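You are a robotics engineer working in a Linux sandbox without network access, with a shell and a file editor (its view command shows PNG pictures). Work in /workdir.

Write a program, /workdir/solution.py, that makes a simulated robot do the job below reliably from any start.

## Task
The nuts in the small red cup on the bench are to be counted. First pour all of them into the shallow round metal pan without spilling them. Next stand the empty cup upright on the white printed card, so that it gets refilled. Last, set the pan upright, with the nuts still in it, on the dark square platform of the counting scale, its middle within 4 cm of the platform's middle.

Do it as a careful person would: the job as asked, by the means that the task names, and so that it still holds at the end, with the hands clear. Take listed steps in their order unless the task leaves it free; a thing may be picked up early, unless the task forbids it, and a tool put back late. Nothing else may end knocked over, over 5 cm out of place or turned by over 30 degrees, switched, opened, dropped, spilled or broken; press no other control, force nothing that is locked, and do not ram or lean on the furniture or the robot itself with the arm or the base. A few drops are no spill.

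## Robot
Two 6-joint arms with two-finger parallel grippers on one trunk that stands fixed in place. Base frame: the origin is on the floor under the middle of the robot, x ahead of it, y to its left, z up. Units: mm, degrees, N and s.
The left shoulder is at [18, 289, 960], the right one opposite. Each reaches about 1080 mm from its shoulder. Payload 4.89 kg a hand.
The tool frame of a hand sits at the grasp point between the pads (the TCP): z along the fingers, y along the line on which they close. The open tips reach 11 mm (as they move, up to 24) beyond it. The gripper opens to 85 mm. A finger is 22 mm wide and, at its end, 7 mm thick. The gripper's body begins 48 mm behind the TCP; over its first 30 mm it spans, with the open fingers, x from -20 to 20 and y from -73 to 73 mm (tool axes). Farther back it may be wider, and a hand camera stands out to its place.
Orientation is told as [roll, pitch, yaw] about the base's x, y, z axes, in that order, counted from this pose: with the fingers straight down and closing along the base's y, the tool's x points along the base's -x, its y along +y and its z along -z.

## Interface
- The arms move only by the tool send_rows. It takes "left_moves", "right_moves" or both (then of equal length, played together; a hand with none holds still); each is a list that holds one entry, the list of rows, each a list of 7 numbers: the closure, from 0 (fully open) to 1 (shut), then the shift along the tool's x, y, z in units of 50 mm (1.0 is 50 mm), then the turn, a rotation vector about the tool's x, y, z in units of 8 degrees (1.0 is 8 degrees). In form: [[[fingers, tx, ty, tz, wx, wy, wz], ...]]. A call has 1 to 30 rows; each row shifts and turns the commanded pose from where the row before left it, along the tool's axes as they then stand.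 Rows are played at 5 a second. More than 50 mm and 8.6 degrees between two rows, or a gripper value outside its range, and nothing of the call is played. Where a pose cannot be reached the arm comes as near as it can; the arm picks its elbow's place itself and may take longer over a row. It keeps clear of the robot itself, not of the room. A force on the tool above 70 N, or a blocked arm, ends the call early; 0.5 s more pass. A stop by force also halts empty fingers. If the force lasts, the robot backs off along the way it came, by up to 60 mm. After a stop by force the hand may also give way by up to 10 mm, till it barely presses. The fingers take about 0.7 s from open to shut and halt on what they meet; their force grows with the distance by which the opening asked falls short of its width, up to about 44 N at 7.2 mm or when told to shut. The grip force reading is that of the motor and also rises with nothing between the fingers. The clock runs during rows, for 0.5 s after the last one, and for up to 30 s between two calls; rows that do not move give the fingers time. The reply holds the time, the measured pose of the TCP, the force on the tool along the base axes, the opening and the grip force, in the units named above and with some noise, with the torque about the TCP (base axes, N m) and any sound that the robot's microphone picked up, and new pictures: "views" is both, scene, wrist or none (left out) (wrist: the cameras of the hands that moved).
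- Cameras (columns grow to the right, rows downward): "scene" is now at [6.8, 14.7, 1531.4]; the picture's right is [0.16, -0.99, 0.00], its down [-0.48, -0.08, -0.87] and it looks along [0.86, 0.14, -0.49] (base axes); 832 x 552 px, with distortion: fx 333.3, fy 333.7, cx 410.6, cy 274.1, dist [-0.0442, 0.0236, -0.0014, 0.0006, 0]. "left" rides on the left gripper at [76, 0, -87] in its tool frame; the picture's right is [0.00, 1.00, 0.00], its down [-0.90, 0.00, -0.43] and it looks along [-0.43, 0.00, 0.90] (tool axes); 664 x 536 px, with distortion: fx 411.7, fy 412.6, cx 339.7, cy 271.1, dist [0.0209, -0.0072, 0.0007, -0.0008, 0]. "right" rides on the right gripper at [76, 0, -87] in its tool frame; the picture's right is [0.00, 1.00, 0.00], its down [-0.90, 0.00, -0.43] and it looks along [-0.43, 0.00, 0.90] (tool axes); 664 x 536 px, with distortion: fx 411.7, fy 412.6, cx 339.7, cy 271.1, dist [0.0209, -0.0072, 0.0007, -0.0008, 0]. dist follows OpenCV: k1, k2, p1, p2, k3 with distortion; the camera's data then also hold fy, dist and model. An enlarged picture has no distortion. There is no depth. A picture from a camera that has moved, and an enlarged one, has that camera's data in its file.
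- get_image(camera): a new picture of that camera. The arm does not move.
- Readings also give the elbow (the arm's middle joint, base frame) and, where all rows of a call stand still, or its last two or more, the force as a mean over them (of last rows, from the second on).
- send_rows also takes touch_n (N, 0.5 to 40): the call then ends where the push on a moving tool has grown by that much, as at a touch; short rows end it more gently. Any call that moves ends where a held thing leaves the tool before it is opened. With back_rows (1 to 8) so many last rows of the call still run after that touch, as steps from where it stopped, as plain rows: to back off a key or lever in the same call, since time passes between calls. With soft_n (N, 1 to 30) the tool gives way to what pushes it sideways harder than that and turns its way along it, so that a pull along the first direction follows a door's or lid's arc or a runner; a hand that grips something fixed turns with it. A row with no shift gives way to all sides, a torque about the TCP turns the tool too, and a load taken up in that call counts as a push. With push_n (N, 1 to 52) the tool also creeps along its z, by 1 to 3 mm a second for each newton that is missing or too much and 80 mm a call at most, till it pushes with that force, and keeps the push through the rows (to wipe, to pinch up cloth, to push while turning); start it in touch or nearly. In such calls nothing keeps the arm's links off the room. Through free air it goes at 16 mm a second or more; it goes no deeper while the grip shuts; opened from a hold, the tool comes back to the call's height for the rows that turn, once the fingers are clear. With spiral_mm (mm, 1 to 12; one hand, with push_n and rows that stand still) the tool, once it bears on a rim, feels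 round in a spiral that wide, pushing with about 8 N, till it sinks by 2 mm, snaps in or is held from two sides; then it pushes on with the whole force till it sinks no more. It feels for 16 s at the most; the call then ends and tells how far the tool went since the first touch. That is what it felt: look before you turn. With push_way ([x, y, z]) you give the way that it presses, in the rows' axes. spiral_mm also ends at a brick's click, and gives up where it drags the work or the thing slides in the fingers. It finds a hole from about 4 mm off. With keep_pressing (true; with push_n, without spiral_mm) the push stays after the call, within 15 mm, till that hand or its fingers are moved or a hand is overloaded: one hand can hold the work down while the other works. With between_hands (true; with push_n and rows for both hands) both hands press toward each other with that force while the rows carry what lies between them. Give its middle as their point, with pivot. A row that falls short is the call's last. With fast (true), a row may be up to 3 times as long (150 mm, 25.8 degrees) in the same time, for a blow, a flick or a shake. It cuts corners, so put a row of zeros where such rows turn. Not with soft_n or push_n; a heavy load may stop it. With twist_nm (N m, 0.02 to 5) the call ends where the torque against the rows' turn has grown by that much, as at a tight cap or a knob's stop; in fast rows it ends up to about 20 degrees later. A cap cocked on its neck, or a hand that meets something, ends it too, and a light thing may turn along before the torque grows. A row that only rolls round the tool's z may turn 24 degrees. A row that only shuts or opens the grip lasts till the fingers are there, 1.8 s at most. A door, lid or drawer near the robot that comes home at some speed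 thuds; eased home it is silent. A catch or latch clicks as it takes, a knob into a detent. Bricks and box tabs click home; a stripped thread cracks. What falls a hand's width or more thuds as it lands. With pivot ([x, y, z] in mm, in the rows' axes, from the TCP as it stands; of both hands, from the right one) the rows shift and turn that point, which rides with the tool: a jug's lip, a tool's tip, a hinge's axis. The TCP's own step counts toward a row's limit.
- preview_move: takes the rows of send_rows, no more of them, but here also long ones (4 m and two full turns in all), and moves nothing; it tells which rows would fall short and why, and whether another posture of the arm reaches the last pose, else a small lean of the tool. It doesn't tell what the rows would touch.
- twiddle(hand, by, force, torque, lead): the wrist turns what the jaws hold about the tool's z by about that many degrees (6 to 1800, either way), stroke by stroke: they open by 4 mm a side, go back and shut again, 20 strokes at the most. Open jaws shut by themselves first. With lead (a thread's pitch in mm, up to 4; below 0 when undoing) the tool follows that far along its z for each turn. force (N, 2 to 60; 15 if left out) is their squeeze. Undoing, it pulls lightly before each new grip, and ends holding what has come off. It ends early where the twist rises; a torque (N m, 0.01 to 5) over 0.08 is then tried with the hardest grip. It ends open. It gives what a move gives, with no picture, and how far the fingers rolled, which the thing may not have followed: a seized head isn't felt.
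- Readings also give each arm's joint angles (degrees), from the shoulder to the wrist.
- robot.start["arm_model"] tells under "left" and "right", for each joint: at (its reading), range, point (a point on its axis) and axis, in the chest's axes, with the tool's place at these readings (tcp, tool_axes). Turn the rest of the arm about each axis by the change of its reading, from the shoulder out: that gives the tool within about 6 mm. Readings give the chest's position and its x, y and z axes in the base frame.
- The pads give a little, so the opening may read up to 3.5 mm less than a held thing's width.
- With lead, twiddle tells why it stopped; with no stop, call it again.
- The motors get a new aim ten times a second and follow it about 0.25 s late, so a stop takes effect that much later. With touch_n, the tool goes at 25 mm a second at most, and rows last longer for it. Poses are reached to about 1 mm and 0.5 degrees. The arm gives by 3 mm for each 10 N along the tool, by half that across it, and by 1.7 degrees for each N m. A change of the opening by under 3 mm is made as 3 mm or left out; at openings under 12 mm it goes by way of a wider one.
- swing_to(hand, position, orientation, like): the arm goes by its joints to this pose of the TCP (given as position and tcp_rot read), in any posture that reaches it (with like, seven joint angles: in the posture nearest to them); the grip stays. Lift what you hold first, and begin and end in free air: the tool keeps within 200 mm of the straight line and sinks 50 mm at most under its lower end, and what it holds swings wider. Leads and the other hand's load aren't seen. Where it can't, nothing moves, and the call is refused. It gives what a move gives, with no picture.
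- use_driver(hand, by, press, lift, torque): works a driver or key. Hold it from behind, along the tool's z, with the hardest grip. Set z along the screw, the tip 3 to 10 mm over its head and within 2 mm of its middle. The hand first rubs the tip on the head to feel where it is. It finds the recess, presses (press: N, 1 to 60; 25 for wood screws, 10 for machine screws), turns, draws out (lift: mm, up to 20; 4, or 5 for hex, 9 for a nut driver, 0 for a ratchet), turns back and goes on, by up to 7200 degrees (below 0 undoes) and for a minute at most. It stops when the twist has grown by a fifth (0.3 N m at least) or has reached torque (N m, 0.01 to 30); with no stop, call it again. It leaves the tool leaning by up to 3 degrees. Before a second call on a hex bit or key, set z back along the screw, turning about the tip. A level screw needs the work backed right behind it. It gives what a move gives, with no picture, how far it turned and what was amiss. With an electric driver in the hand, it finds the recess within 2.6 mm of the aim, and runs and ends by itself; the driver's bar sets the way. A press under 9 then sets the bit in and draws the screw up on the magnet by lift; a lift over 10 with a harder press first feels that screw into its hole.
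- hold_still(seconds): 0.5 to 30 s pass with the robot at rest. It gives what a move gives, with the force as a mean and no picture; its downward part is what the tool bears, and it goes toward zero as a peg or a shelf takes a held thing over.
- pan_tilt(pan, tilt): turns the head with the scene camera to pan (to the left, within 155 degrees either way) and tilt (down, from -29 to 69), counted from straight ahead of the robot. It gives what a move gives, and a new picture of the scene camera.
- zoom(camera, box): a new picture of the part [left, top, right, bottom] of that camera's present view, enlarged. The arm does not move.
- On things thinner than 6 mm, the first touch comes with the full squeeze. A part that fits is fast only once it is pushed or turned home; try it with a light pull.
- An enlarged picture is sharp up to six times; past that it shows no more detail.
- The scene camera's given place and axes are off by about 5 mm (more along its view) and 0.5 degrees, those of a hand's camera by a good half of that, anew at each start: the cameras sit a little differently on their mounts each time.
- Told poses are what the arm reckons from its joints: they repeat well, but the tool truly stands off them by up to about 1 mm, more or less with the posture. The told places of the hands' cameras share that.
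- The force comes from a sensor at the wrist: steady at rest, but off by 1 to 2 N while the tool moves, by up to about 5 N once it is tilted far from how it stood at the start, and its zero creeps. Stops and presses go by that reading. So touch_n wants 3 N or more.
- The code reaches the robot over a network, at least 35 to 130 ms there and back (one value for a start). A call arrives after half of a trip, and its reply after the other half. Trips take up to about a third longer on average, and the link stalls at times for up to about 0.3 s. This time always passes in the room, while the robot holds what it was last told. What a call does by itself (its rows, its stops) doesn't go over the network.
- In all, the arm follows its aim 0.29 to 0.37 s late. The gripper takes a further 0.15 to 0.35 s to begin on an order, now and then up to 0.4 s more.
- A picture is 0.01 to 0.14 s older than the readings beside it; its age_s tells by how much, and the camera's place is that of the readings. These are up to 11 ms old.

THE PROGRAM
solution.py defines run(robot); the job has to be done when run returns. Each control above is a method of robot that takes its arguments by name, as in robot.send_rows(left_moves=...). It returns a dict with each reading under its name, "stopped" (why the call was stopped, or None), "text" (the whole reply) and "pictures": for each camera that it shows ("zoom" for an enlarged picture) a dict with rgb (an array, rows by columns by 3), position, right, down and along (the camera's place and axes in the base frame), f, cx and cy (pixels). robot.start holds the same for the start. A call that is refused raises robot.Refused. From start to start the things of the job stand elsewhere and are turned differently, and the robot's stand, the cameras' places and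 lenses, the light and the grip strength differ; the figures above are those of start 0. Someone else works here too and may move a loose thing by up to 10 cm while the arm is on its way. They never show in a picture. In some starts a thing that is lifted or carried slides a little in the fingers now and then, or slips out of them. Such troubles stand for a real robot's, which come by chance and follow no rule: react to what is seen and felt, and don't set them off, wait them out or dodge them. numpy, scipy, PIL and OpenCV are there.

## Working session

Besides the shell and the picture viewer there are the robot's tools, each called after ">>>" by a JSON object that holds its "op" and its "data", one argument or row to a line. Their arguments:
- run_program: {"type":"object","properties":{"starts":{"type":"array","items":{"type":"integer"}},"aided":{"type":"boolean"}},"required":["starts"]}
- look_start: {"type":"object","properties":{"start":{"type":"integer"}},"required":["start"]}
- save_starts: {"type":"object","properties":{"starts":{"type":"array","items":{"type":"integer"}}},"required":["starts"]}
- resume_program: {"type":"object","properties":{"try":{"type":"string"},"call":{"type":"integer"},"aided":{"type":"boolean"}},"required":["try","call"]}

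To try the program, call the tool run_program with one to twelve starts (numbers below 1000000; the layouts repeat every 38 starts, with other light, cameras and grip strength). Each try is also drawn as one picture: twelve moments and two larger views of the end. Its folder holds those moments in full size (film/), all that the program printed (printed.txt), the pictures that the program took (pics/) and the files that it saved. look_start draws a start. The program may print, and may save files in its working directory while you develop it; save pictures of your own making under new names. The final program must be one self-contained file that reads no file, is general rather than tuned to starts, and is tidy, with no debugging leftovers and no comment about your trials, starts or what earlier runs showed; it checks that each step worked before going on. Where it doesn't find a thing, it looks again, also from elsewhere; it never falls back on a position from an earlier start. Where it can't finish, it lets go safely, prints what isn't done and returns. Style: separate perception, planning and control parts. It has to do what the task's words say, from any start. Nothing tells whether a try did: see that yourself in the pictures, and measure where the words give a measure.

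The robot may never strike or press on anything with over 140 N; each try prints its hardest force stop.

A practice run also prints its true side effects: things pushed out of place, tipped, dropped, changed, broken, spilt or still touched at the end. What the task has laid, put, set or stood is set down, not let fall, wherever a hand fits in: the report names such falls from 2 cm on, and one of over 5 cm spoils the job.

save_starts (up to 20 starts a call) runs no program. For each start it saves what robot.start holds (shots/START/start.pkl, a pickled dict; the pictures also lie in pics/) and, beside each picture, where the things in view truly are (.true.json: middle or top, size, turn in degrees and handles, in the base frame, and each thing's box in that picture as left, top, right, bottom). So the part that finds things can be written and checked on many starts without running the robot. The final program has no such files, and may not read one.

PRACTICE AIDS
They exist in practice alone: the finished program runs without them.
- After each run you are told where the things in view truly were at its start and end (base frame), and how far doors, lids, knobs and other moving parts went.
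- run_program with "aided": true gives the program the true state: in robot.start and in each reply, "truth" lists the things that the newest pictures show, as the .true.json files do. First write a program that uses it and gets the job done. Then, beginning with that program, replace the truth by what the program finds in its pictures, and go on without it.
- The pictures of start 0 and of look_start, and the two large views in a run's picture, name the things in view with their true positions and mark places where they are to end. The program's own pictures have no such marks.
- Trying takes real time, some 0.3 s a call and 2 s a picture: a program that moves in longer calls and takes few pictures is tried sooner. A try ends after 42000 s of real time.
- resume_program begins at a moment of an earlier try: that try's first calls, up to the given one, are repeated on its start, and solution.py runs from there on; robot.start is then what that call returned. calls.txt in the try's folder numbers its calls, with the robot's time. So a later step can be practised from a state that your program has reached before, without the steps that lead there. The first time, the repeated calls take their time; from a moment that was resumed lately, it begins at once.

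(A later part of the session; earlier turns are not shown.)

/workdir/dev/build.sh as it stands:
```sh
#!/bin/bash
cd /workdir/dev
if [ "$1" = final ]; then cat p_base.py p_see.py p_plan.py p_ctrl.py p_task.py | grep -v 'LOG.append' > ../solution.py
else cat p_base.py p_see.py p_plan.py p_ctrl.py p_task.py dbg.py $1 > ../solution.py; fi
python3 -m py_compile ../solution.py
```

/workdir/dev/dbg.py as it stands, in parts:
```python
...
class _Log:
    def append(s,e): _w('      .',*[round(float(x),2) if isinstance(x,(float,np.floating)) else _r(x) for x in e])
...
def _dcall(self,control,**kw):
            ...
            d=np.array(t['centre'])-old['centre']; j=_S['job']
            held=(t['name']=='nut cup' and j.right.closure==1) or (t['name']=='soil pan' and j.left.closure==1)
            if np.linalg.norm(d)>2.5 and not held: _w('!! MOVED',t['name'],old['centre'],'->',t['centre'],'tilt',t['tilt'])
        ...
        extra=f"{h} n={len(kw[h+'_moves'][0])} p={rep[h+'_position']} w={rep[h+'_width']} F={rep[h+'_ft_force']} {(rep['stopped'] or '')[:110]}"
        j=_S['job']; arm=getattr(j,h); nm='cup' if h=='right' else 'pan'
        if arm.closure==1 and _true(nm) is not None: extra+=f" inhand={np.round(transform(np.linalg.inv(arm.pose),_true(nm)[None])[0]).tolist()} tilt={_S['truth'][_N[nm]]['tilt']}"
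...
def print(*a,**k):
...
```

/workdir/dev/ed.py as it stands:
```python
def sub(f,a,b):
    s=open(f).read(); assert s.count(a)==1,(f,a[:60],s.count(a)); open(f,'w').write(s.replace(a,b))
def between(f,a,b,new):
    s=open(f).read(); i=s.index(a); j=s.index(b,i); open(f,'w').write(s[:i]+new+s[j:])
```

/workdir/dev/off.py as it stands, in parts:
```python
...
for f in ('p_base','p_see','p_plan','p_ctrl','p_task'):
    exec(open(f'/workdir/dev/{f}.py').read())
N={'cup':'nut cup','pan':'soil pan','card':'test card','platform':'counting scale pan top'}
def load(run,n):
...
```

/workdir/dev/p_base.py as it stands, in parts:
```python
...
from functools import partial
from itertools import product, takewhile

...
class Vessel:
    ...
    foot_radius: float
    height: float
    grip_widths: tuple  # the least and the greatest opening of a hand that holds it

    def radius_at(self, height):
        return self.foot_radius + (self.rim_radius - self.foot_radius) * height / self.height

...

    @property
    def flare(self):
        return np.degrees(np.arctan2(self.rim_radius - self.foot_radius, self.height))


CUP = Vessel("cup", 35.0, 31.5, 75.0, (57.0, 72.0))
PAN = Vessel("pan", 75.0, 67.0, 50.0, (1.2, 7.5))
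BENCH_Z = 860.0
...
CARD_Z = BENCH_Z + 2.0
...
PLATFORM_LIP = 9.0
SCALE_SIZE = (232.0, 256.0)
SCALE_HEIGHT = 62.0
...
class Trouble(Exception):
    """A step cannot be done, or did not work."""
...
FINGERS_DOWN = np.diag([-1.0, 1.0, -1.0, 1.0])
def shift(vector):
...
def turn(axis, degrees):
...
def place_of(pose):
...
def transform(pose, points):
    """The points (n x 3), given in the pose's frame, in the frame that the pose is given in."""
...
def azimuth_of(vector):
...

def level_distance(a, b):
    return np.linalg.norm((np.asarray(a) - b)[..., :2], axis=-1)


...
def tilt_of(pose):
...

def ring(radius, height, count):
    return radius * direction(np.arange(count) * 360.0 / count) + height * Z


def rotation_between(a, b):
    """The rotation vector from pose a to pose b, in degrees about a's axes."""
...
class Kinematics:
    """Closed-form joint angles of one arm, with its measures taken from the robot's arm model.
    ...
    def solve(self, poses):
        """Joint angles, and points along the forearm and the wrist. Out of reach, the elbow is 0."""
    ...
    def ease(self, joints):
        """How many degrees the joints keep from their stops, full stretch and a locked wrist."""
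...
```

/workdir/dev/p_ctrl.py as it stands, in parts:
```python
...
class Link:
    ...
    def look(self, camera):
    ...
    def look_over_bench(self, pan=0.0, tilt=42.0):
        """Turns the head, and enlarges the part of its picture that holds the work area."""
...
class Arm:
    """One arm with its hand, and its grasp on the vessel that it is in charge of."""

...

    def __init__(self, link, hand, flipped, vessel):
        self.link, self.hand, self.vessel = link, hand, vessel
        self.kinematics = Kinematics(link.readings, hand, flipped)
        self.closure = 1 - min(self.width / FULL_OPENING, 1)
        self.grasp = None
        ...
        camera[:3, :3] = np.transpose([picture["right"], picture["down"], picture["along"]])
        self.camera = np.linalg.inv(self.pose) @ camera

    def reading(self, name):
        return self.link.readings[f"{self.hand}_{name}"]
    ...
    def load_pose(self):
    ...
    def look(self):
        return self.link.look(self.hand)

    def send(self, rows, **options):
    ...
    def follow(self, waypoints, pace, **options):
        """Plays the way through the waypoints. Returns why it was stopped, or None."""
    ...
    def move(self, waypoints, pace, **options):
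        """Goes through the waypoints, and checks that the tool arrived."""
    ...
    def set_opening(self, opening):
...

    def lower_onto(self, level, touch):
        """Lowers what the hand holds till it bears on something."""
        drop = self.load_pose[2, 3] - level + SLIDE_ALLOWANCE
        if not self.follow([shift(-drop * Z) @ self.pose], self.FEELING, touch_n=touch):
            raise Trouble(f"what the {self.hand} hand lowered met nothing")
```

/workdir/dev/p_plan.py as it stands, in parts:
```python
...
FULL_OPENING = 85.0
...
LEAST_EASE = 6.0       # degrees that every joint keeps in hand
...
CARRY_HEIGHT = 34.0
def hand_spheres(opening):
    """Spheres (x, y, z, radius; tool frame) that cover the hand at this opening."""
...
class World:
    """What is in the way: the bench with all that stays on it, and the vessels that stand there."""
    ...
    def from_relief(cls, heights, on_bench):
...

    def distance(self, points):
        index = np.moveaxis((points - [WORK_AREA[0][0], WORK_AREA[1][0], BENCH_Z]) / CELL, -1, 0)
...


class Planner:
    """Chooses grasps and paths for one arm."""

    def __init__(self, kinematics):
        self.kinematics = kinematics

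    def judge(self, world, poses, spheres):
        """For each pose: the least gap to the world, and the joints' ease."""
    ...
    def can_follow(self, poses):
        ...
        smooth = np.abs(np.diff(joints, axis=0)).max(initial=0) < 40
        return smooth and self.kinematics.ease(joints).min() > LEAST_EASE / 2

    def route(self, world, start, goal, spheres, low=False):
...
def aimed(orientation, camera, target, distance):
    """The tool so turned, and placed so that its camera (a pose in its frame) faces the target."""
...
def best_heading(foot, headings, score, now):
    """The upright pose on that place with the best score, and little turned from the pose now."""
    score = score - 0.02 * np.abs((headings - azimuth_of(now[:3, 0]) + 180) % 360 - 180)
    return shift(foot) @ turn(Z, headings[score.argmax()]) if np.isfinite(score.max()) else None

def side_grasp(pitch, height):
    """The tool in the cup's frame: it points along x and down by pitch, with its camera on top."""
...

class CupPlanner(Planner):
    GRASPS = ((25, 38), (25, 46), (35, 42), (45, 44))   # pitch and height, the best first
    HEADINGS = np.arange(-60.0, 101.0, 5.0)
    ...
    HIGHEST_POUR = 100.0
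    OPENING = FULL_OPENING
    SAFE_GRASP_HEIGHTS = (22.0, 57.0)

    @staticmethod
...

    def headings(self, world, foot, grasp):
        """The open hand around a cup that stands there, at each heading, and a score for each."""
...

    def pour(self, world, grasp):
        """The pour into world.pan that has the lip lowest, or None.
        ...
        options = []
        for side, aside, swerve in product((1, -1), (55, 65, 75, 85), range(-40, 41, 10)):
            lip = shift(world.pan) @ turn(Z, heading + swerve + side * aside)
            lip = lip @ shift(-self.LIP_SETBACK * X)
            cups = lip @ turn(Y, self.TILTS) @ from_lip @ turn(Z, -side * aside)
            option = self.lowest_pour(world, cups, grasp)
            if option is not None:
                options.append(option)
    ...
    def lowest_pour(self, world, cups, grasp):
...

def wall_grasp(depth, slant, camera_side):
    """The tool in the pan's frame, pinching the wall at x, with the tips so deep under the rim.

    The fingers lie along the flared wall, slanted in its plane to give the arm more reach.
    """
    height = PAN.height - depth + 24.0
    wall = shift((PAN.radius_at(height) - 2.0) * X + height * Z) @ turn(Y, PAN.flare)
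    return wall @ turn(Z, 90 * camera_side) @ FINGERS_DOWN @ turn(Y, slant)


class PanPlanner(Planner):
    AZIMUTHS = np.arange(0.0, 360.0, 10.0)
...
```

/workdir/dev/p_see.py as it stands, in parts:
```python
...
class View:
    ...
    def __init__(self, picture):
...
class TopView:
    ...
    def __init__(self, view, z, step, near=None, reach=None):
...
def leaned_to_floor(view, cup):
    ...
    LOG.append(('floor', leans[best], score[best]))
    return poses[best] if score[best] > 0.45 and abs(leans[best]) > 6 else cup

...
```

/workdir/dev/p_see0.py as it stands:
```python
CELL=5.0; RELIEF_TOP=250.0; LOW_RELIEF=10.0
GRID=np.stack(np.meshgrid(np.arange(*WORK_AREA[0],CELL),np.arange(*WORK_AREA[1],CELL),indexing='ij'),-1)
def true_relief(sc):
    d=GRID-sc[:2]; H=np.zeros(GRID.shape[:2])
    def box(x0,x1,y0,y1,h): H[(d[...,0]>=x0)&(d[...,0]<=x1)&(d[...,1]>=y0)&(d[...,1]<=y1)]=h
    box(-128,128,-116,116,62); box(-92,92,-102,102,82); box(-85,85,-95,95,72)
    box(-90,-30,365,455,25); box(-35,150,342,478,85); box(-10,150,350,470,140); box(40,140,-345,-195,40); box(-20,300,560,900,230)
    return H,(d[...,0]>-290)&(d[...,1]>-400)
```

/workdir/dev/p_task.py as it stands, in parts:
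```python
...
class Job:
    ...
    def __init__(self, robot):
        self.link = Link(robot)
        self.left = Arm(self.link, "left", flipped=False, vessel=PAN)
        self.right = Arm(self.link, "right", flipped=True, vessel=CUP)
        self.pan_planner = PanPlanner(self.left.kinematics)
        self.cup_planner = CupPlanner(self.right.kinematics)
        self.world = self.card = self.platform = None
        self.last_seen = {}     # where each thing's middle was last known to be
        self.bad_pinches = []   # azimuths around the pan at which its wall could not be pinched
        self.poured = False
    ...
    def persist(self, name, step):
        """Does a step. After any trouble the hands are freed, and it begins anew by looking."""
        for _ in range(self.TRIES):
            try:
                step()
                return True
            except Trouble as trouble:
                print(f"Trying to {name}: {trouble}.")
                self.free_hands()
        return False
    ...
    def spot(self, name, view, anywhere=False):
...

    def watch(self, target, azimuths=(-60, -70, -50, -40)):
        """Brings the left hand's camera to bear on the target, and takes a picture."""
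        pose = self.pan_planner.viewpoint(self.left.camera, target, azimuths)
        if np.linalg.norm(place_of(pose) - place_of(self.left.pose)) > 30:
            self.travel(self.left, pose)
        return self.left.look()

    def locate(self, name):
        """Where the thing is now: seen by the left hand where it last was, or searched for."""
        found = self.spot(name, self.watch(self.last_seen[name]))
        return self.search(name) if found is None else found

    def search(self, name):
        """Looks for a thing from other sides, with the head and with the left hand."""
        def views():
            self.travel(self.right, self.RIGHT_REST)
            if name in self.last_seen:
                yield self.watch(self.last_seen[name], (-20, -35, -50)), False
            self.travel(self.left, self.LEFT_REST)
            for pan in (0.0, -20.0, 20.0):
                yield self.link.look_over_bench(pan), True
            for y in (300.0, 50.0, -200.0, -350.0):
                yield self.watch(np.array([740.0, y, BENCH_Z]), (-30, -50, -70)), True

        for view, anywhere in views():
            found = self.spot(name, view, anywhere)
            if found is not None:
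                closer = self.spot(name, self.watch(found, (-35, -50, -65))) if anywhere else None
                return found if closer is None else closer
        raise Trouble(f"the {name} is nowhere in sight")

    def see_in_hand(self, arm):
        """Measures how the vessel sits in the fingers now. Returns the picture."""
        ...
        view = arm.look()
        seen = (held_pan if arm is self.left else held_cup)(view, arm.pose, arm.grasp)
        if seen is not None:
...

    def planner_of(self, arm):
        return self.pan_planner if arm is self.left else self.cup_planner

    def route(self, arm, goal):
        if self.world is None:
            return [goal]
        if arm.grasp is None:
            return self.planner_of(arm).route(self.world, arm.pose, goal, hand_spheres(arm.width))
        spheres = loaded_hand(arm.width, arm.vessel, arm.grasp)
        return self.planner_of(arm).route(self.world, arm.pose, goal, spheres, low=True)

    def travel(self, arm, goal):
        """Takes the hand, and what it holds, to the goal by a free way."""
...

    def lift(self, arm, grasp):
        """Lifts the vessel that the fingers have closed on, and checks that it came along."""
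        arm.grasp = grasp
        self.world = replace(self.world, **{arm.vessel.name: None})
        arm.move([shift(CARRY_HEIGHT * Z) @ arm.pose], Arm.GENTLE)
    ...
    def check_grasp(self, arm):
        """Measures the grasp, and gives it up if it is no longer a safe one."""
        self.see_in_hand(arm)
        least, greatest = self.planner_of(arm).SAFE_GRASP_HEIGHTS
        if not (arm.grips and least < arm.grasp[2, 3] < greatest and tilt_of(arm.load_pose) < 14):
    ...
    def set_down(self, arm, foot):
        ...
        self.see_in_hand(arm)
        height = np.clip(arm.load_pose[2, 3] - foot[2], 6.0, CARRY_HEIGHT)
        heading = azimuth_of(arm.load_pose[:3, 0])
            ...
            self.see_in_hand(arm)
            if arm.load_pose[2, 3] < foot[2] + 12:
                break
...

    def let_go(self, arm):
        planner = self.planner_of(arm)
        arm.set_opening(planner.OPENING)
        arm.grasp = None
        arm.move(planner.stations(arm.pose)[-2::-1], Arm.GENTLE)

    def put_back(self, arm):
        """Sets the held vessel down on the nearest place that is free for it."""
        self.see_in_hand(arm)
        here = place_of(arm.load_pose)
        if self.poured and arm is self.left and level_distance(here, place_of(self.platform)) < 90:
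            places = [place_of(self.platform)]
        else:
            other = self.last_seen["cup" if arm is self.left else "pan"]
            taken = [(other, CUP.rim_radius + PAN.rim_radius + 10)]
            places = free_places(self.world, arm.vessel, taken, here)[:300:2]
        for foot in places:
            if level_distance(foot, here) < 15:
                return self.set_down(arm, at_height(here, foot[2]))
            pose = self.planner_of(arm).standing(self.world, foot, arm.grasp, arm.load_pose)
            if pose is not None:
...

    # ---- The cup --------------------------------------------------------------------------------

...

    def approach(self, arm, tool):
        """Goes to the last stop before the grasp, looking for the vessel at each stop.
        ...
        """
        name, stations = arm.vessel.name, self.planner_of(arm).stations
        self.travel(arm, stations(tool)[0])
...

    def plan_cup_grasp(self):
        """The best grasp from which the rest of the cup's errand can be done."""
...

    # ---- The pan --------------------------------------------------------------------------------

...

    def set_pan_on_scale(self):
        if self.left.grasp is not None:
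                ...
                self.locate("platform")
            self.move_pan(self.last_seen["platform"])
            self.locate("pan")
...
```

```bash
cd /workdir/dev; cat >> t12.py <<'E'
print(KR.low,KR.high, KR.upper,KR.fore,KR.tool_length,KR.wrist_link)
for p,h in ((25,38),(25,46),(15,46),(10,50),(18,50),(35,50)):
  for hd in (-20,-15,-10,-5,0,5):
    t=shift(w.cup)@turn(Z,hd)@side_grasp(p,h)
    q=KR.solve(t)[0]; 
    print(p,h,hd,q.round(0),'ease',KR.ease(q).round(0),'up34',KR.ease(KR.solve(shift(34*Z)@t)[0]).round(0),'gap',np.round(cp.judge(replace(w,cup=None),t[None],hand_spheres(85))[0],0))
E
python3 t12.py | tail -37
```

```text
[-170.  -95.    2.  -66. -170. -175.] [170. 112. 164. 273. 170. 175.] 425.0397132632444 391.9783401318331 242.03936000000002 100.00493815484118
25 38 -20 [  43.   83.    0.  -53. -144.   40.] ease -2.0 up34 -2.0 gap [-5.]
25 38 -15 [  42.   82.    0.  -49. -140.   33.] ease -2.0 up34 -2.0 gap [3.]
25 38 -10 [  41.   82.    0.  -45. -135.   28.] ease -2.0 up34 -2.0 gap [1.]
25 38 -5 [  40.   77.    8.  -38. -130.   23.] ease 6.0 up34 -2.0 gap [0.]
25 38 0 [  39.   68.   26.  -27. -125.   19.] ease 24.0 up34 20.0 gap [-3.]
25 38 5 [  38.   64.   35.  -20. -120.   15.] ease 33.0 up34 30.0 gap [-6.]
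25 46 -20 [  43.   82.    0.  -53. -144.   40.] ease -2.0 up34 -2.0 gap [-3.]
25 46 -15 [  42.   82.    0.  -49. -140.   33.] ease -2.0 up34 -2.0 gap [6.]
25 46 -10 [  41.   81.    0.  -46. -135.   28.] ease -2.0 up34 -2.0 gap [7.]
25 46 -5 [  40.   78.    5.  -41. -130.   23.] ease 3.0 up34 -2.0 gap [5.]
25 46 0 [  39.   68.   25.  -28. -125.   19.] ease 23.0 up34 18.0 gap [-1.]
25 46 5 [  38.   63.   34.  -21. -120.   15.] ease 32.0 up34 29.0 gap [-6.]
15 46 -20 [  44.   84.    0.  -38. -150.   28.] ease -2.0 up34 -2.0 gap [-10.]
15 46 -15 [  43.   83.    0.  -34. -145.   23.] ease -2.0 up34 -2.0 gap [-4.]
15 46 -10 [  42.   74.   19.  -21. -140.   18.] ease 15.0 up34 12.0 gap [-1.]
15 46 -5 [  41.   67.   32.  -12. -134.   15.] ease 21.0 up34 21.0 gap [-2.]
15 46 0 [  40.   62.   41.   -6. -128.   12.] ease 27.0 up34 27.0 gap [-2.]
15 46 5 [  39.   59.   48.   -1. -122.   10.] ease 33.0 up34 33.0 gap [-6.]
10 50 -20 [  44.   84.    0.  -28. -152.   20.] ease -2.0 up34 -2.0 gap [-16.]
10 50 -15 [  43.   79.   10.  -19. -147.   16.] ease 8.0 up34 -2.0 gap [-9.]
10 50 -10 [  42.   69.   29.   -7. -141.   13.] ease 14.0 up34 14.0 gap [-2.]
10 50 -5 [  41.   64.   39.   -0. -136.   10.] ease 19.0 up34 19.0 gap [-3.]
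10 50 0 [  40.   61.   47.    5. -129.    8.] ease 26.0 up34 26.0 gap [-4.]
10 50 5 [  39.   58.   53.    8. -123.    7.] ease 32.0 up34 32.0 gap [-5.]
18 50 -20 [  44.   83.    0.  -43. -148.   32.] ease -2.0 up34 -2.0 gap [-5.]
18 50 -15 [  43.   82.    0.  -39. -144.   26.] ease -2.0 up34 -2.0 gap [4.]
18 50 -10 [  42.   80.    5.  -33. -139.   22.] ease 3.0 up34 -2.0 gap [4.]
18 50 -5 [  41.   69.   27.  -20. -133.   18.] ease 22.0 up34 21.0 gap [3.]
18 50 0 [  40.   64.   37.  -12. -127.   14.] ease 28.0 up34 28.0 gap [-0.]
18 50 5 [  38.   60.   44.   -7. -122.   12.] ease 33.0 up34 33.0 gap [-6.]
35 50 -20 [  42.   81.    0.  -65. -136.   47.] ease -2.0 up34 -2.0 gap [11.]
35 50 -15 [  41.   80.    0.  -61. -133.   40.] ease -2.0 up34 -2.0 gap [17.]
35 50 -10 [  40.   79.    0.  -58. -129.   34.] ease -2.0 up34 -2.0 gap [11.]
35 50 -5 [  39.   79.    0.  -55. -125.   29.] ease -2.0 up34 -2.0 gap [5.]
35 50 0 [  38.   78.    0.  -53. -120.   24.] ease -2.0 up34 -2.0 gap [1.]
35 50 5 [  37.   78.    0.  -51. -116.   20.] ease -2.0 up34 -2.0 gap [-2.]
```

```bash
cd /workdir; grep -v '^      \.' runs/011_start22/log.txt | cut -c1-200 | awk '/^(4[4-9]|5[0-9]|6[0-2]) t=/{p=1} /^63 t=/{p=0} p' | sed 's/ < stand_cup_on_card//; s/ < tip_cup < pour_nuts//'; python3 dev/st.py runs/010_* runs/011_* runs/009_* | grep -E '==|slide' | grep -B1 slide | grep -v '^--'
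```

```text
44 t=62.0 hold_still [tip_cup < pour_nuts] 
45 t=None get_image [see_in_hand] right
   inhand [-6.5, -1.4, 41.4] tilt 121.1 err [5.0, -0.6, -3.3] true tilt 122
46 t=65.7 send_rows [tip_cup < pour_nuts] right n=14 p=[722.2, 175.9, 1006.3] w=65.6 F=[3.3, -1.7, -1.8]  inhand=[-2.0, 0.0, 2.0] tilt=142
47 t=None get_image [see_in_hand] right
   inhand [-6.9, -1.5, 41.4] tilt 140.9 err [6.0, -1.3, -1.9] true tilt 142
48 t=72.4 send_rows [tip_cup < pour_nuts] right n=29 p=[750.0, 141.1, 980.3] w=65.6 F=[1.6, -0.8, -2.2]  inhand=[0.0, -0.0, 1.0] tilt=0
49 t=None get_image [see_in_hand < pour_nuts] right
   inhand [-6.3, -1.6, 38.3] tilt 0.6 err [0.2, 5.6, -0.5] true tilt 0
50 t=79.6 send_rows [travel < carry] right n=30 p=[757.2, -377.7, 934.2] w=67.8 F=[2.9, -1.2, -2.7]  inhand=[-23.0, 0.0, 5.0] tilt=23
51 t=80.5 send_rows [travel < carry] right n=1 p=[757.3, -377.4, 934.2] w=67.8 F=[3.0, -1.2, -2.6]  inhand=[-23.0, -0.0, 5.0] tilt=23
52 t=84.0 send_rows [travel < watch] left n=13 p=[621.7, -136.2, 1217.0] w=85.1 F=[0.4, -1.2, -0.8] 
53 t=None get_image [watch] left
   spot card [757.2, -381.6, 862.0] err [0.2, -3.6]
54 t=None get_image [see_in_hand < set_down] right
   inhand [8.0, -2.0, 62.6] tilt 0.6 err [-2.8, 1.1, -2.1] true tilt 23
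55 t=85.9 send_rows [set_down] right n=2 p=[769.5, -375.4, 934.4] w=67.5 F=[2.3, -1.4, -2.6]  inhand=[-24.0, -0.0, 5.0] tilt=23
56 t=87.4 send_rows [set_down] right n=23 p=[769.7, -375.3, 930.9] w=67.5 F=[3.3, -0.8, -1.6] stopped in row 5 (right hand): the force on the tool changed by as much as was asked; 
57 t=None get_image [see_in_hand < set_down] right
   inhand [8.7, -1.4, 62.4] tilt 0.9 err [-2.7, 0.7, -2.1] true tilt 23
!! MOVED nut cup [764.0, -376.0, 908.0] -> [808.0, -364.0, 900.0] tilt 0
!! MOVED test card [757.0, -378.0, 861.0] -> [766.0, -376.0, 861.0] tilt 0
58 t=88.9 send_rows [let_go < set_down] right n=1 p=[769.7, -375.3, 930.9] w=85.1 F=[3.2, -0.8, -2.0] 
59 t=92.4 send_rows [let_go < set_down] right n=14 p=[671.2, -392.5, 1012.2] w=85.1 F=[2.9, -1.4, -2.4] 
60 t=None get_image [stand_cup_on_card] right
   spot cup [815.7, -361.7, 860.0] err [7.7, 2.3]
   spot card [771.6, -374.3, 862.0] err [5.6, 1.7]
61 t=None get_image [watch] left
   spot cup [810.4, -369.8, 860.0] err [2.4, -5.8]
   spot card [765.2, -379.6, 862.0] err [-0.8, -3.6]
PRINT Trying to stand the cup on the card: the cup does not stand on the card.
62 t=95.4 send_rows [travel] right n=5 p=[556.6, -442.8, 1133.4] w=85.1 F=[2.8, -1.7, -3.0] 
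== 010_start15 88 calls 150.1 s
   22 slide right lift [-12, 0, 4]
== 010_start5 87 calls 149.4 s
   50 slide right tip_cup [-1, -4, 1]
== 010_start6 123 calls 226.4 s
   97 slide left lift [-1, 3, 11]
== 010_start9 86 calls 152.8 s
   27 slide right travel [-20, 0, 4]
== 011_start16 89 calls 153.5 s
   22 slide right lift [-22, 0, 6]
   30 slide right tip_cup [-1, 0, 5]
   36 slide right tip_cup [4, 0, 2]
== 011_start19 84 calls 140.2 s
   52 slide right travel [4, 1, -4]
== 011_start20 120 calls 199.0 s
   20 slide left lift [-1, -2, 3]
   22 slide left travel [1, 1, 4]
   90 slide left lift [-1, 0, 18]
== 011_start21 98 calls 159.2 s
   64 slide right travel [10, 0, -9]
== 011_start22 111 calls 182.4 s
   50 slide right travel [-23, 0, 4]
   102 slide left travel [0, 0, 4]
== 011_start23 83 calls 143.3 s
   74 slide left travel [2, -1, 5]
== 009_start0 128 calls 201.4 s
   22 slide left lift [1, -1, 22]
   91 slide right tip_cup [3, 0, -3]
```

```bash
cd /workdir/dev; cat > e1.py <<'E'
from ed import *
f='p_base.py'
sub(f,'''    height: float
    grip_widths: tuple  # the least and the greatest opening of a hand that holds it
''','''    height: float
    grip_widths: tuple  # the least and the greatest opening of a hand that holds it
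    touch: float        # the change of force that tells that it has been set down
''')
sub(f,'(57.0, 72.0))','(57.0, 72.0), 3.5)')
sub(f,'(1.2, 7.5))','(1.2, 7.5), 4.5)')
sub(f,'SCALE_SIZE = (232.0, 256.0)','SCALE_SIZE = (244.0, 258.0)')
sub(f,'''def level_distance(a, b):''','''def angle_between(azimuth, other):
    return np.abs((azimuth - other + 180.0) % 360.0 - 180.0)


def level_distance(a, b):''')
sub(f,'''def ring(radius''','''def heading_of(pose):
    return azimuth_of(pose[..., :3, 0])


def ring(radius''')

f='p_plan.py'
sub(f,'''    def distance(self, points):''','''    def foot_of(self, vessel):
        return getattr(self, vessel.name)

    def placing(self, vessel, foot):
        """The world with the vessel standing there, or without it if foot is None."""
        return replace(self, **{vessel.name: foot})

    def distance(self, points):''')
sub(f,'''    """Chooses grasps and paths for one arm."""

''','''    """Chooses grasps and paths for one arm and one vessel."""

    VESSEL = None
    OPENING = FULL_OPENING      # of the fingers, on their way to the vessel and from it

''')
sub(f,'''        return smooth and self.kinematics.ease(joints).min() > LEAST_EASE / 2
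''','''        ease = self.kinematics.ease(joints)
        return smooth and ease.min() > min(LEAST_EASE / 2, ease[0] - 1)

    def landing(self, world, foot, grasp, now):
        """The held vessel's pose on that place: as upright as the hand's room there allows."""
        lean = rotation_between(turn(Z, heading_of(now)), now)
        poses = np.array([shift(foot) @ turn(Z, heading_of(now) + swerve) @ turn(lean, part)
                          for part in (0.0, 0.25, 0.5) for swerve in (0, 8, -8, 16, -16)])
        gap, ease = self.judge(world, poses @ grasp, hand_spheres(self.OPENING))
        return poses[np.argmax((gap > 0) & (ease > LEAST_EASE / 2))]
''')
sub(f,"0.02 * np.abs((headings - azimuth_of(now[:3, 0]) + 180) % 360 - 180)","0.02 * angle_between(headings, heading_of(now))")
sub(f,'''class CupPlanner(Planner):
    GRASPS''','''class PourPlanner(Planner):
    """Takes the cup from the side, and pours from it."""

    VESSEL = CUP
    GRASPS''')
sub(f,'''    OPENING = FULL_OPENING
    SAFE_GRASP_HEIGHTS = (22.0, 57.0)
''','''    SAFE_GRASP_HEIGHTS = (22.0, 55.0)
''')
between(f,"    def headings(self, world, foot, grasp):","    def pour(self, world, grasp):",'''    def headings(self, world, foot, grasp, least_gap):
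        """The open hand around a cup that stands there, at each heading, and a score for each."""
        tools = shift(foot) @ turn(Z, self.HEADINGS) @ grasp
        way_in = [tools @ shift(-back * Z) for back in (0, 15, 30, 45, 70)]
        way_in += [self.stations(tools)[0], shift(2 * CARRY_HEIGHT * Z) @ tools]
        gap, ease = self.judge(world.placing(CUP, None), np.stack(way_in, axis=1),
                               hand_spheres(self.OPENING))
        gap, ease = gap.min(1), ease.min(1)
        score = np.minimum(gap, 18) + 0.15 * np.minimum(ease, 45) + 0.02 * ease
        return tools, np.where((gap > least_gap) & (ease > LEAST_EASE), score, -np.inf)

    def grasps(self, world):
        """Ways to take world.cup, as (tool pose, grasp), the best first."""
        found = []
        for rank, (pitch, height) in enumerate(self.GRASPS):
            grasp = side_grasp(pitch, height)
            tools, score = self.headings(world, world.cup, grasp, least_gap=7.0)
            if np.isfinite(score.max()):
                found.append((score.max() - 3 * rank, tools[score.argmax()], grasp))
        return [entry[1:] for entry in sorted(found, key=lambda entry: -entry[0])]

    def standing(self, world, foot, grasp, now):
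        """The held cup's pose on that place, such that the hand can leave again; or None."""
        raised = shift(max(self.SAFE_GRASP_HEIGHTS[0] + 4 - grasp[2, 3], 0) * Z) @ grasp
        score = self.headings(world, foot, raised, least_gap=1.0)[1]
        return best_heading(foot, self.HEADINGS, score, now)

''')
sub(f,'''        for side, aside, swerve in product((1, -1), (55, 65, 75, 85), range(-40, 41, 10)):
            lip = shift(world.pan) @ turn(Z, heading + swerve + side * aside)
            lip = lip @ shift(-self.LIP_SETBACK * X)
            cups = lip @ turn(Y, self.TILTS) @ from_lip @ turn(Z, -side * aside)
            option = self.lowest_pour(world, cups, grasp)
''','''        for aside, swerve in product((55, 65, 75, 85), range(-40, 41, 10)):
            lip = shift(world.pan) @ turn(Z, heading + swerve + aside)
            lip = lip @ shift(-self.LIP_SETBACK * X)
            cups = lip @ turn(Y, self.TILTS) @ from_lip @ turn(Z, -aside)
            option = self.lowest_pour(world.placing(CUP, None), cups, grasp)
''')
s=open(f).read(); i=s.index("class PanPlanner(Planner):")
s=s[:i].replace('''def wall_grasp(depth, slant, camera_side):
    """The tool in the pan's frame, pinching the wall at x, with the tips so deep under the rim.

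    The fingers lie along the flared wall, slanted in its plane to give the arm more reach.
    """
    height = PAN.height - depth + 24.0
    wall = shift((PAN.radius_at(height) - 2.0) * X + height * Z) @ turn(Y, PAN.flare)
    return wall @ turn(Z, 90 * camera_side) @ FINGERS_DOWN @ turn(Y, slant)
''','''def wall_grasp(height, slant, camera_side):
    """The tool in the pan's frame, pinching the wall at x and at that height.

    The fingers lie along the flared wall, slanted in its plane to give the arm more reach.
    """
    wall = shift((PAN.radius_at(height) - 2.0) * X + height * Z) @ turn(Y, PAN.flare)
    return wall @ turn(Z, 90 * camera_side) @ FINGERS_DOWN @ turn(Y, slant)
''')+'''class OverheadPlanner(Planner):
    """Takes a vessel from above, and carries it upright."""

    GRASPS = ()     # each with what it costs
    HEADINGS = np.arange(0.0, 360.0, 10.0)
    BACK_OFF = 75.0

    @classmethod
    def stations(cls, tool):
        """Where the hand stops on its way in: over the vessel, and at the grasp."""
        return [tool @ shift(-cls.BACK_OFF * Z), tool]

    def headings(self, world, foot, grasp, rise):
        """The tool at a vessel that stands there, at each heading, and a score for each."""
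        tools = shift(foot) @ turn(Z, self.HEADINGS) @ grasp
        way_in = tools[:, None] @ shift(-np.linspace(0, self.BACK_OFF, 4)[:, None] * Z)
        poses = np.concatenate([way_in, (shift(rise * Z) @ tools)[:, None]], axis=1)
        gap, ease = self.judge(world.placing(self.VESSEL, None), poses, hand_spheres(self.OPENING))
        gap, ease = gap.min(1), ease.min(1)
        score = np.minimum(gap, 15) + 0.3 * np.minimum(ease, 35) + 0.02 * ease
        return tools, np.where((gap > 2) & (ease > LEAST_EASE), score, -np.inf)

    def standing(self, world, foot, grasp, now):
        """The held vessel's pose on that place, such that the hand can leave again; or None."""
        score = self.headings(world, foot, grasp, CARRY_HEIGHT)[1]
        return best_heading(foot, self.HEADINGS, score, now)

    def transfers(self, world, goal):
        """Ways to bring the vessel to the goal, as (tool at the vessel, heading at the goal,
        grasp), the best first."""
        foot = world.foot_of(self.VESSEL)
        top = max(foot[2], goal[2]) + CARRY_HEIGHT + PLATFORM_LIP
        swing = angle_between(self.HEADINGS[:, None], self.HEADINGS)
        found = []
        for grasp, cost in self.GRASPS:
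            picks, pick_score = self.headings(world, foot, grasp, top - foot[2])
            put_score = self.headings(world, goal, grasp, top - goal[2])[1]
            score = pick_score[:, None] + put_score - 0.03 * swing - cost
            score[swing > 100] = -np.inf
            for i in np.flatnonzero(np.isfinite(score.max(1))):
                found.append((score[i].max(), picks[i], self.HEADINGS[score[i].argmax()], grasp))
        return [entry[1:] for entry in sorted(found, key=lambda entry: -entry[0])]


class PanMover(OverheadPlanner):
    VESSEL = PAN
    OPENING = 30.0
    GRASPS = [(wall_grasp(36.0, slant, side), 0.2 * abs(slant))
              for slant, side in product((0, 12, -12, 22, -22), (1, -1))]
    SAFE_GRASP_HEIGHTS = (20.0, 50.0)


class CupMover(OverheadPlanner):
    VESSEL = CUP
    GRASPS = [(side_grasp(pitch, 50.0), 0.2 * abs(pitch - 75)) for pitch in (75, 90, 60, 105)]
    SAFE_GRASP_HEIGHTS = (35.0, 80.0)


def viewpoint(kinematics, camera, target, azimuths):
    """A pose high over the bench from which the hand's camera looks down on the target."""
    for distance, azimuth in product((500.0, 560.0, 640.0), azimuths):
        lean = np.interp(distance, [500, 640], [10, 25])
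        pose = aimed(turn(Z, azimuth) @ turn(Y, -lean) @ FINGERS_DOWN, camera, target, distance)
        if kinematics.ease(kinematics.solve(pose)[0]) > 2 * LEAST_EASE:
            return pose
    raise Trouble("the hand cannot get a view of that place")
'''
open(f,'w').write(s)

f='p_ctrl.py'
sub(f,'''    """One arm with its hand, and its grasp on the vessel that it is in charge of."""''','''    """One arm with its hand, the planner for its present errand, and its grasp."""''')
sub(f,'''    def __init__(self, link, hand, flipped, vessel):
        self.link, self.hand, self.vessel = link, hand, vessel
        self.kinematics = Kinematics(link.readings, hand, flipped)
''','''    def __init__(self, link, hand, flipped, planner_class):
        self.link, self.hand = link, hand
        self.kinematics = Kinematics(link.readings, hand, flipped)
        self.planner = planner_class(self.kinematics)
''')
sub(f,'''    @property
    def pose(self):''','''    @property
    def vessel(self):
        return self.planner.VESSEL

    @property
    def pose(self):''')
sub(f,'''    def lower_onto(self, level, touch):''','''    def lower_onto(self, level):''')
sub(f,'''self.FEELING, touch_n=touch):''','''self.FEELING, touch_n=self.vessel.touch):''')
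sub('p_see.py',"score[best] > 0.45 and","score[best] > 0.52 and")
E
python3 e1.py
cat > feas2.py <<'E'
import pickle,time,sys
for f in('p_base','p_see0','p_plan'): exec(open(f'/workdir/dev/{f}.py').read())
sys.path.insert(0,'/workdir/dev'); from truth import layout
st=pickle.load(open('/workdir/shots/0/start.pkl','rb'))
KR,KL=Kinematics(st,'right',True),Kinematics(st,'left',False)
cp,pp,cm=PourPlanner(KR),PanMover(KL),CupMover(KL)
for s in range(38):
    L=layout(s); t=time.time()
    foot=lambda p,z=BENCH_Z:np.array([p[0],p[1],z])
    w=replace(World.from_relief(*true_relief(L['scale'])),cup=foot(L['cup']),pan=foot(L['pan']))
    G=cp.grasps(w); out=f'{s:2d} '
    tr=cm.transfers(w,foot([640,0]))
    if not G: print(out,'no grasp',len(tr), tr and (heading_of(tr[0][0]).round(),tilt_of(tr[0][0]).round())); continue
    tool,g=G[0]; w2=replace(w,cup=None)
    out+=f"hd {azimuth_of(tool[:3,2]):3.0f} p{tilt_of(tool)-90:.0f} z{g[2,3]:.0f} gap {cp.judge(w2,tool[None],hand_spheres(85))[0][0]:.0f}"
    po=cp.pour(w2,g)
    if po is None: out+=' NO POUR'
    else:
        lip=[transform(p@np.linalg.inv(g),ring(35,75,72))[:,2].min()-860 for p in po.poses]
        q=KR.solve(po.poses)[0]
        out+=f" lip {np.round(lip[9::2]).astype(int).tolist()} e{KR.ease(q).min():.0f}"
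    T=cp.standing(w2,foot(L['card'],CARD_Z),g,tool@np.linalg.inv(g)); out+=' NO CARD' if T is None else f" card {heading_of(T):.0f}"
    out+=f' top{len(tr)}'
    tr=pp.transfers(replace(w,cup=foot(L['card'])),L['scale'])
    if not tr: out+=' NO PAN'
    print(out)
E
sed -i 's/box(-128,128,-116,116,62)/box(-129,129,-122,122,62)/' p_see0.py; python3 feas2.py
```

```text
 0 hd  20 p25 z40 gap 25 NO POUR card 10 top126
 1 hd   5 p25 z40 gap 25 lip [70, 60, 80] e10 card -15 top96
 2 hd  20 p25 z40 gap 25 lip [70, 60, 80] e16 card 15 top135
 3 hd  20 p25 z40 gap 25 lip [75, 70, 85] e26 card -10 top130
 4 hd  20 p25 z40 gap 25 lip [85, 80, 95] e16 card 20 top126
 5 hd  15 p25 z40 gap 25 lip [70, 60, 80] e16 card 10 top120
 6 hd  35 p25 z40 gap 16 lip [75, 70, 85] e13 card 20 top126
 7 hd  30 p25 z40 gap 25 lip [75, 70, 85] e21 card 5 top127
 8 hd  30 p25 z40 gap 25 NO POUR card 15 top124
 9 hd  -0 p25 z40 gap 25 lip [70, 60, 80] e16 card -25 top94
10 hd  25 p25 z40 gap 25 lip [75, 70, 85] e26 card -5 top135
11 hd  10 p25 z40 gap 25 lip [75, 70, 85] e24 card 10 top97
12  no grasp 125 (np.float64(-90.0), np.float64(165.0))
13 hd  -0 p25 z40 gap 25 lip [70, 60, 80] e16 card -20 top104
14 hd  20 p25 z40 gap 25 lip [85, 80, 95] e22 card 10 top124
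15 hd  20 p25 z40 gap 25 lip [75, 70, 85] e14 card 15 top132
16 hd  10 p25 z40 gap 25 lip [85, 80, 95] e24 card 10 top96
17 hd  10 p25 z40 gap 25 NO POUR card 10 top83
18 hd  10 p25 z40 gap 25 NO POUR card 5 top105
19 hd  25 p25 z40 gap 25 lip [75, 70, 85] e26 card 15 top127
20 hd  25 p25 z40 gap 25 NO POUR card 25 top132
21 hd  35 p25 z40 gap 25 lip [85, 80, 95] e27 card 15 top131
22 hd  10 p25 z40 gap 25 lip [70, 60, 80] e10 card 5 top112
23 hd  25 p25 z40 gap 25 lip [75, 70, 85] e26 card 15 top136
24 hd  25 p25 z40 gap 25 lip [70, 60, 80] e16 card -15 top136
25 hd   5 p25 z40 gap 25 lip [90, 90, 105] e19 card 5 top94
26 hd  25 p25 z40 gap 25 lip [70, 60, 80] e10 card 15 top131
27 hd  30 p25 z40 gap 25 lip [85, 70, 85] e26 card -20 top134
28 hd  15 p25 z40 gap 25 lip [85, 80, 95] e10 card -10 top104
29 hd  10 p25 z40 gap 25 lip [85, 80, 95] e19 card 10 top47
30 hd  20 p25 z40 gap 25 lip [75, 70, 85] e7 card 15 top130
31 hd  15 p25 z40 gap 25 lip [75, 60, 80] e16 card 10 top94
32 hd  15 p25 z40 gap 25 lip [75, 70, 85] e26 card -15 top123
33 hd  25 p25 z40 gap 25 lip [90, 90, 105] e6 card 20 top127
34 hd  15 p25 z40 gap 25 lip [75, 70, 85] e12 card -10 top124
35 hd  15 p25 z40 gap 25 lip [70, 60, 80] e16 card -15 top132
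36 hd  15 p25 z40 gap 25 NO POUR card 15 top126
37 hd  -5 p25 z40 gap 25 lip [75, 70, 85] e17 card -5 top50
```

```bash
cd /workdir/dev; cat > e2.py <<'E'
from ed import *
f='p_ctrl.py'
sub(f,'''        self.camera = np.linalg.inv(self.pose) @ camera
''','''        self.camera = np.linalg.inv(self.pose) @ camera
        self.camera_trim = np.zeros(3)
''')
sub(f,'''        return self.link.look(self.hand)
''','''        view = self.link.look(self.hand)
        view.position = view.position + self.pose[:3, :3] @ self.camera_trim
        return view

    def trim_camera(self, error):
        """Corrects the camera's place on the hand, given by how much it sees things too high."""
        self.camera_trim -= np.clip(error, -8.0, 8.0) * self.pose[2, :3]
''')
f='p_task.py'
sub(f,'''        self.left = Arm(self.link, "left", flipped=False, vessel=PAN)
        self.right = Arm(self.link, "right", flipped=True, vessel=CUP)
        self.pan_planner = PanPlanner(self.left.kinematics)
        self.cup_planner = CupPlanner(self.right.kinematics)
''','''        self.left = Arm(self.link, "left", flipped=False, planner_class=PanMover)
        self.right = Arm(self.link, "right", flipped=True, planner_class=PourPlanner)
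        self.pourer, self.pan_mover = self.right.planner, self.left.planner
        self.cup_mover = CupMover(self.left.kinematics)
''')
sub(f,'''        self.bad_pinches = []   # azimuths around the pan at which its wall could not be pinched''',
'''        self.bad_headings = []  # from which the left hand could not get hold of its vessel''')
sub(f,'''            except Trouble as trouble:
                print(f"Trying to {name}: {trouble}.")
                self.free_hands()''','''            except (Trouble, ArithmeticError, LookupError, ValueError, cv2.error) as trouble:
                print(f"Trying to {name}: {trouble}.")
                self.free_hands()''')
between(f,"    def watch(self","    def see_in_hand",'''    def watch(self, target, azimuths=(-60, -70, -50, -40)):
        """Brings the left hand's camera to bear on the target, and takes a picture."""
        arm = self.left
        pose = viewpoint(arm.kinematics, arm.camera, target, azimuths)
        if np.linalg.norm(place_of(pose) - place_of(arm.pose)) > 30:
            self.travel(arm, pose)
        if arm.grasp is None and arm.width < FULL_OPENING - 10:
            arm.set_opening(FULL_OPENING)
        return arm.look()

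    def locate(self, name):
        """Where the thing is now. The left hand ends up watching it."""
        if self.spot(name, self.watch(self.last_seen[name])) is None:
            self.search(name)
            self.spot(name, self.watch(self.last_seen[name]))
        return self.last_seen[name]

    def search(self, name):
        """Looks for a thing from other sides, with the left hand and with the head."""
        self.travel(self.right, self.RIGHT_REST)
        if name in self.last_seen:
            if self.spot(name, self.watch(self.last_seen[name], (-20, -35, -50))) is not None:
                return
        self.travel(self.left, self.LEFT_REST)
        views = chain((self.link.look_over_bench(pan) for pan in (0.0, -20.0, 20.0)),
                      (self.watch(np.array([740.0, y, BENCH_Z]), (-30, -50, -70))
                       for y in (300.0, 50.0, -200.0, -350.0)))
        if all(self.spot(name, view, anywhere=True) is None for view in views):
            raise Trouble(f"the {name} is nowhere in sight")

''')
sub('p_base.py',"from itertools import product, takewhile","from itertools import chain, product, takewhile")
sub(f,"seen = (held_pan if arm is self.left else held_cup)(","seen = (held_pan if arm.vessel is PAN else held_cup)(")
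between(f,"    def planner_of(self","    def travel(",'''    def route(self, arm, goal):
        if self.world is None:
            return [goal]
        if arm.grasp is None:
            return arm.planner.route(self.world, arm.pose, goal, hand_spheres(arm.width))
        spheres = loaded_hand(arm.width, arm.vessel, arm.grasp)
        return arm.planner.route(self.world, arm.pose, goal, spheres, low=True)

''')
sub(f,"self.world = replace(self.world, **{arm.vessel.name: None})","self.world = self.world.placing(arm.vessel, None)")
sub(f,"least, greatest = self.planner_of(arm).SAFE_GRASP_HEIGHTS","least, greatest = arm.planner.SAFE_GRASP_HEIGHTS")
between(f,"        height = np.clip(arm.load_pose[2, 3] - foot[2], 6.0","            self.see_in_hand(arm)\n            if arm.load_pose",'''        pose = arm.planner.landing(self.world, foot, arm.grasp, arm.load_pose)
        dip = arm.vessel.foot_radius * np.sin(np.radians(tilt_of(pose)))
        height = np.clip(arm.load_pose[2, 3] - foot[2], 6.0 + dip, CARRY_HEIGHT)
        arm.move([shift(height * Z) @ pose @ arm.grasp], Arm.GENTLE)
        for _ in range(3):
            arm.lower_onto(foot[2])
''')
sub(f,"if arm.load_pose[2, 3] < foot[2] + 12:","if arm.load_pose[2, 3] < foot[2] + dip + 12:")
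between(f,"    def let_go(self","        for foot in places:",'''    def let_go(self, arm):
        arm.set_opening(arm.planner.OPENING)
        arm.grasp = None
        arm.move(arm.planner.stations(arm.pose)[-2::-1], Arm.GENTLE)

    def put_back(self, arm):
        """Sets the held vessel down on the nearest place that is free for it."""
        self.see_in_hand(arm)
        here, platform = place_of(arm.load_pose), self.last_seen["platform"]
        if self.poured and arm.vessel is PAN and level_distance(here, platform) < 90:
            places = [platform]
        else:
            other = self.last_seen["cup" if arm.vessel is PAN else "pan"]
            taken = [(other, CUP.rim_radius + PAN.rim_radius + 10)]
            places = free_places(self.world, arm.vessel, taken, here)[:300:2]
''')
sub(f,"pose = self.planner_of(arm).standing(","pose = arm.planner.standing(")
sub(f,"name, stations = arm.vessel.name, self.planner_of(arm).stations","name, stations = arm.vessel.name, arm.planner.stations")
s=open(f).read()
i=s.index("    def approach(self"); j=s.index("    def plan_cup_grasp")
approach=s[i:j]; s=s[:i]+s[j:]
s=s.replace("    def lift(self",approach+"    def lift(self")
s=s.replace("self.cup_planner","self.pourer")
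open(f,'w').write(s)
between(f,"    # ---- The cup ---","        for _ in range(self.TRIES):\n            pan = self.locate",'''    # ---- Taking a vessel elsewhere, with the left hand ------------------------------------------

    def transfer(self, mover, goal):
        arm = self.left
        arm.planner = mover
        heading = self.take_from_above(goal)
        self.carry(arm, shift(goal + CARRY_HEIGHT * Z) @ turn(Z, heading))
        self.set_down(arm, goal)

    def plan_transfer(self, goal):
        for pick, heading, grasp in self.left.planner.transfers(self.world, goal):
            tried = np.array(self.bad_headings[-2:])
            if np.all(angle_between(heading_of(pick @ np.linalg.inv(grasp)), tried) > 35):
                return pick, heading, grasp
        raise Trouble(f"the left hand has no room to take the {self.left.vessel.name} there")

    def take_from_above(self, goal):
        """Grasps the vessel and lifts it a little. Returns its heading for the goal."""
        arm, name = self.left, self.left.vessel.name
        for _ in range(self.TRIES):
            tool, heading, grasp = self.plan_transfer(goal)
            arm.set_opening(arm.planner.OPENING)
            tool = self.approach(arm, tool)
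            if tool is not None:
                break
        else:
            raise Trouble(f"the {name} does not stay in one place")

        standing = tool @ np.linalg.inv(grasp)
        self.bad_headings.append(heading_of(standing))
        arm.move([tool @ shift(-50 * Z)], Arm.GENTLE)
        if arm.follow([tool], Arm.POURING, touch_n=6):
            arm.move([arm.pose @ shift(-4 * Z)], Arm.POURING)
        for _ in range(2):
            if np.linalg.norm(place_of(arm.pose) - place_of(tool)) > 11:
                break
            arm.set_opening(0.0)
            if arm.grips:
                self.bad_headings.pop()
                self.lift(arm, np.linalg.inv(standing) @ arm.pose)
                return heading
            arm.set_opening(arm.planner.OPENING)
            arm.move([arm.pose @ shift(-8 * Z)], Arm.POURING)
        raise Trouble(f"the fingers did not get hold of the {name}")

    def bring_within_reach(self, mover, serves):
        """Moves a vessel to a free place near by, unless the world serves as it is."""
        if serves(self.world):
            return
        vessel = mover.VESSEL
        other = self.world.pan if vessel is CUP else self.world.cup
        taken = [(other, PAN.rim_radius + CUP.rim_radius + 60),
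                 (self.last_seen["card"], vessel.rim_radius + 130)]
        toward = 0.75 * self.world.foot_of(vessel) + 0.25 * self.right.kinematics.base
        for foot in free_places(self.world, vessel, taken, toward)[:120:3]:
            if serves(self.world.placing(vessel, foot)) and mover.transfers(self.world, foot):
                self.travel(self.right, self.RIGHT_REST)
                self.transfer(mover, foot)
                self.locate(vessel.name)
                self.watch(self.last_seen["pan"])
                return
        raise Trouble(f"there is no place for the {vessel.name} within the right hand's reach")

    # ---- The steps ------------------------------------------------------------------------------

    def plan_cup_grasp(self, world):
        """The best grasp from which the rest of the cup's errand can be done, or None."""
        for tool, grasp in self.pourer.grasps(world):
            if self.poured or self.pourer.pour(world, grasp):
                return tool, grasp
        return None

    def take_cup(self):
        """Grasps the cup from the side, looking again at each stop on the way in, and lifts it."""
        arm = self.right
        arm.set_opening(FULL_OPENING)
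        for _ in range(self.TRIES):
            self.bring_within_reach(self.cup_mover, self.pourer.grasps)
            self.bring_within_reach(self.pan_mover, self.plan_cup_grasp)
            plan = self.plan_cup_grasp(self.world)
            tool = plan and self.approach(arm, plan[0])
            if tool is not None:
                break
        else:
            raise Trouble("the cup does not stay in one place")
        grasp = plan[1]
        arm.move([tool], Arm.GENTLE, touch_n=10)
        seen = held_cup(arm.look(), arm.pose, grasp)
        if seen is None or level_distance(place_of(seen), place_of(grasp)) > 9:
            raise Trouble("the cup is not between the fingers")
        arm.trim_camera(arm.pose[2, 3] - seen[2, 3] - BENCH_Z)
        arm.set_opening(0.0)
        if not arm.grips:
            raise Trouble("the fingers did not close on the cup")
        self.lift(arm, grasp)

    def pour_nuts(self):
        arm = self.right
        if arm.grasp is None:
            self.locate("pan")
            self.take_cup()
''')
between(f,"    # ---- The pan ---","    def set_pan_on_scale","")
sub(f,"self.move_pan(self.last_seen[\"platform\"])","self.transfer(self.pan_mover, self.last_seen[\"platform\"])")
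E
python3 e2.py && ./build.sh && sed -i "s/held=(t\['name'\]=='nut cup' and j.right.closure==1) or (t\['name'\]=='soil pan' and j.left.closure==1)/held=any(a.closure==1 and _N[a.vessel.name]==t['name'] for a in(j.left,j.right))/; s/nm='cup' if h=='right' else 'pan'/nm=arm.vessel.name/" dbg.py && ./build.sh && python3 -m pyflakes ../solution.py 2>&1 | head
```

```text
python3.13: No module named pyflakes
```

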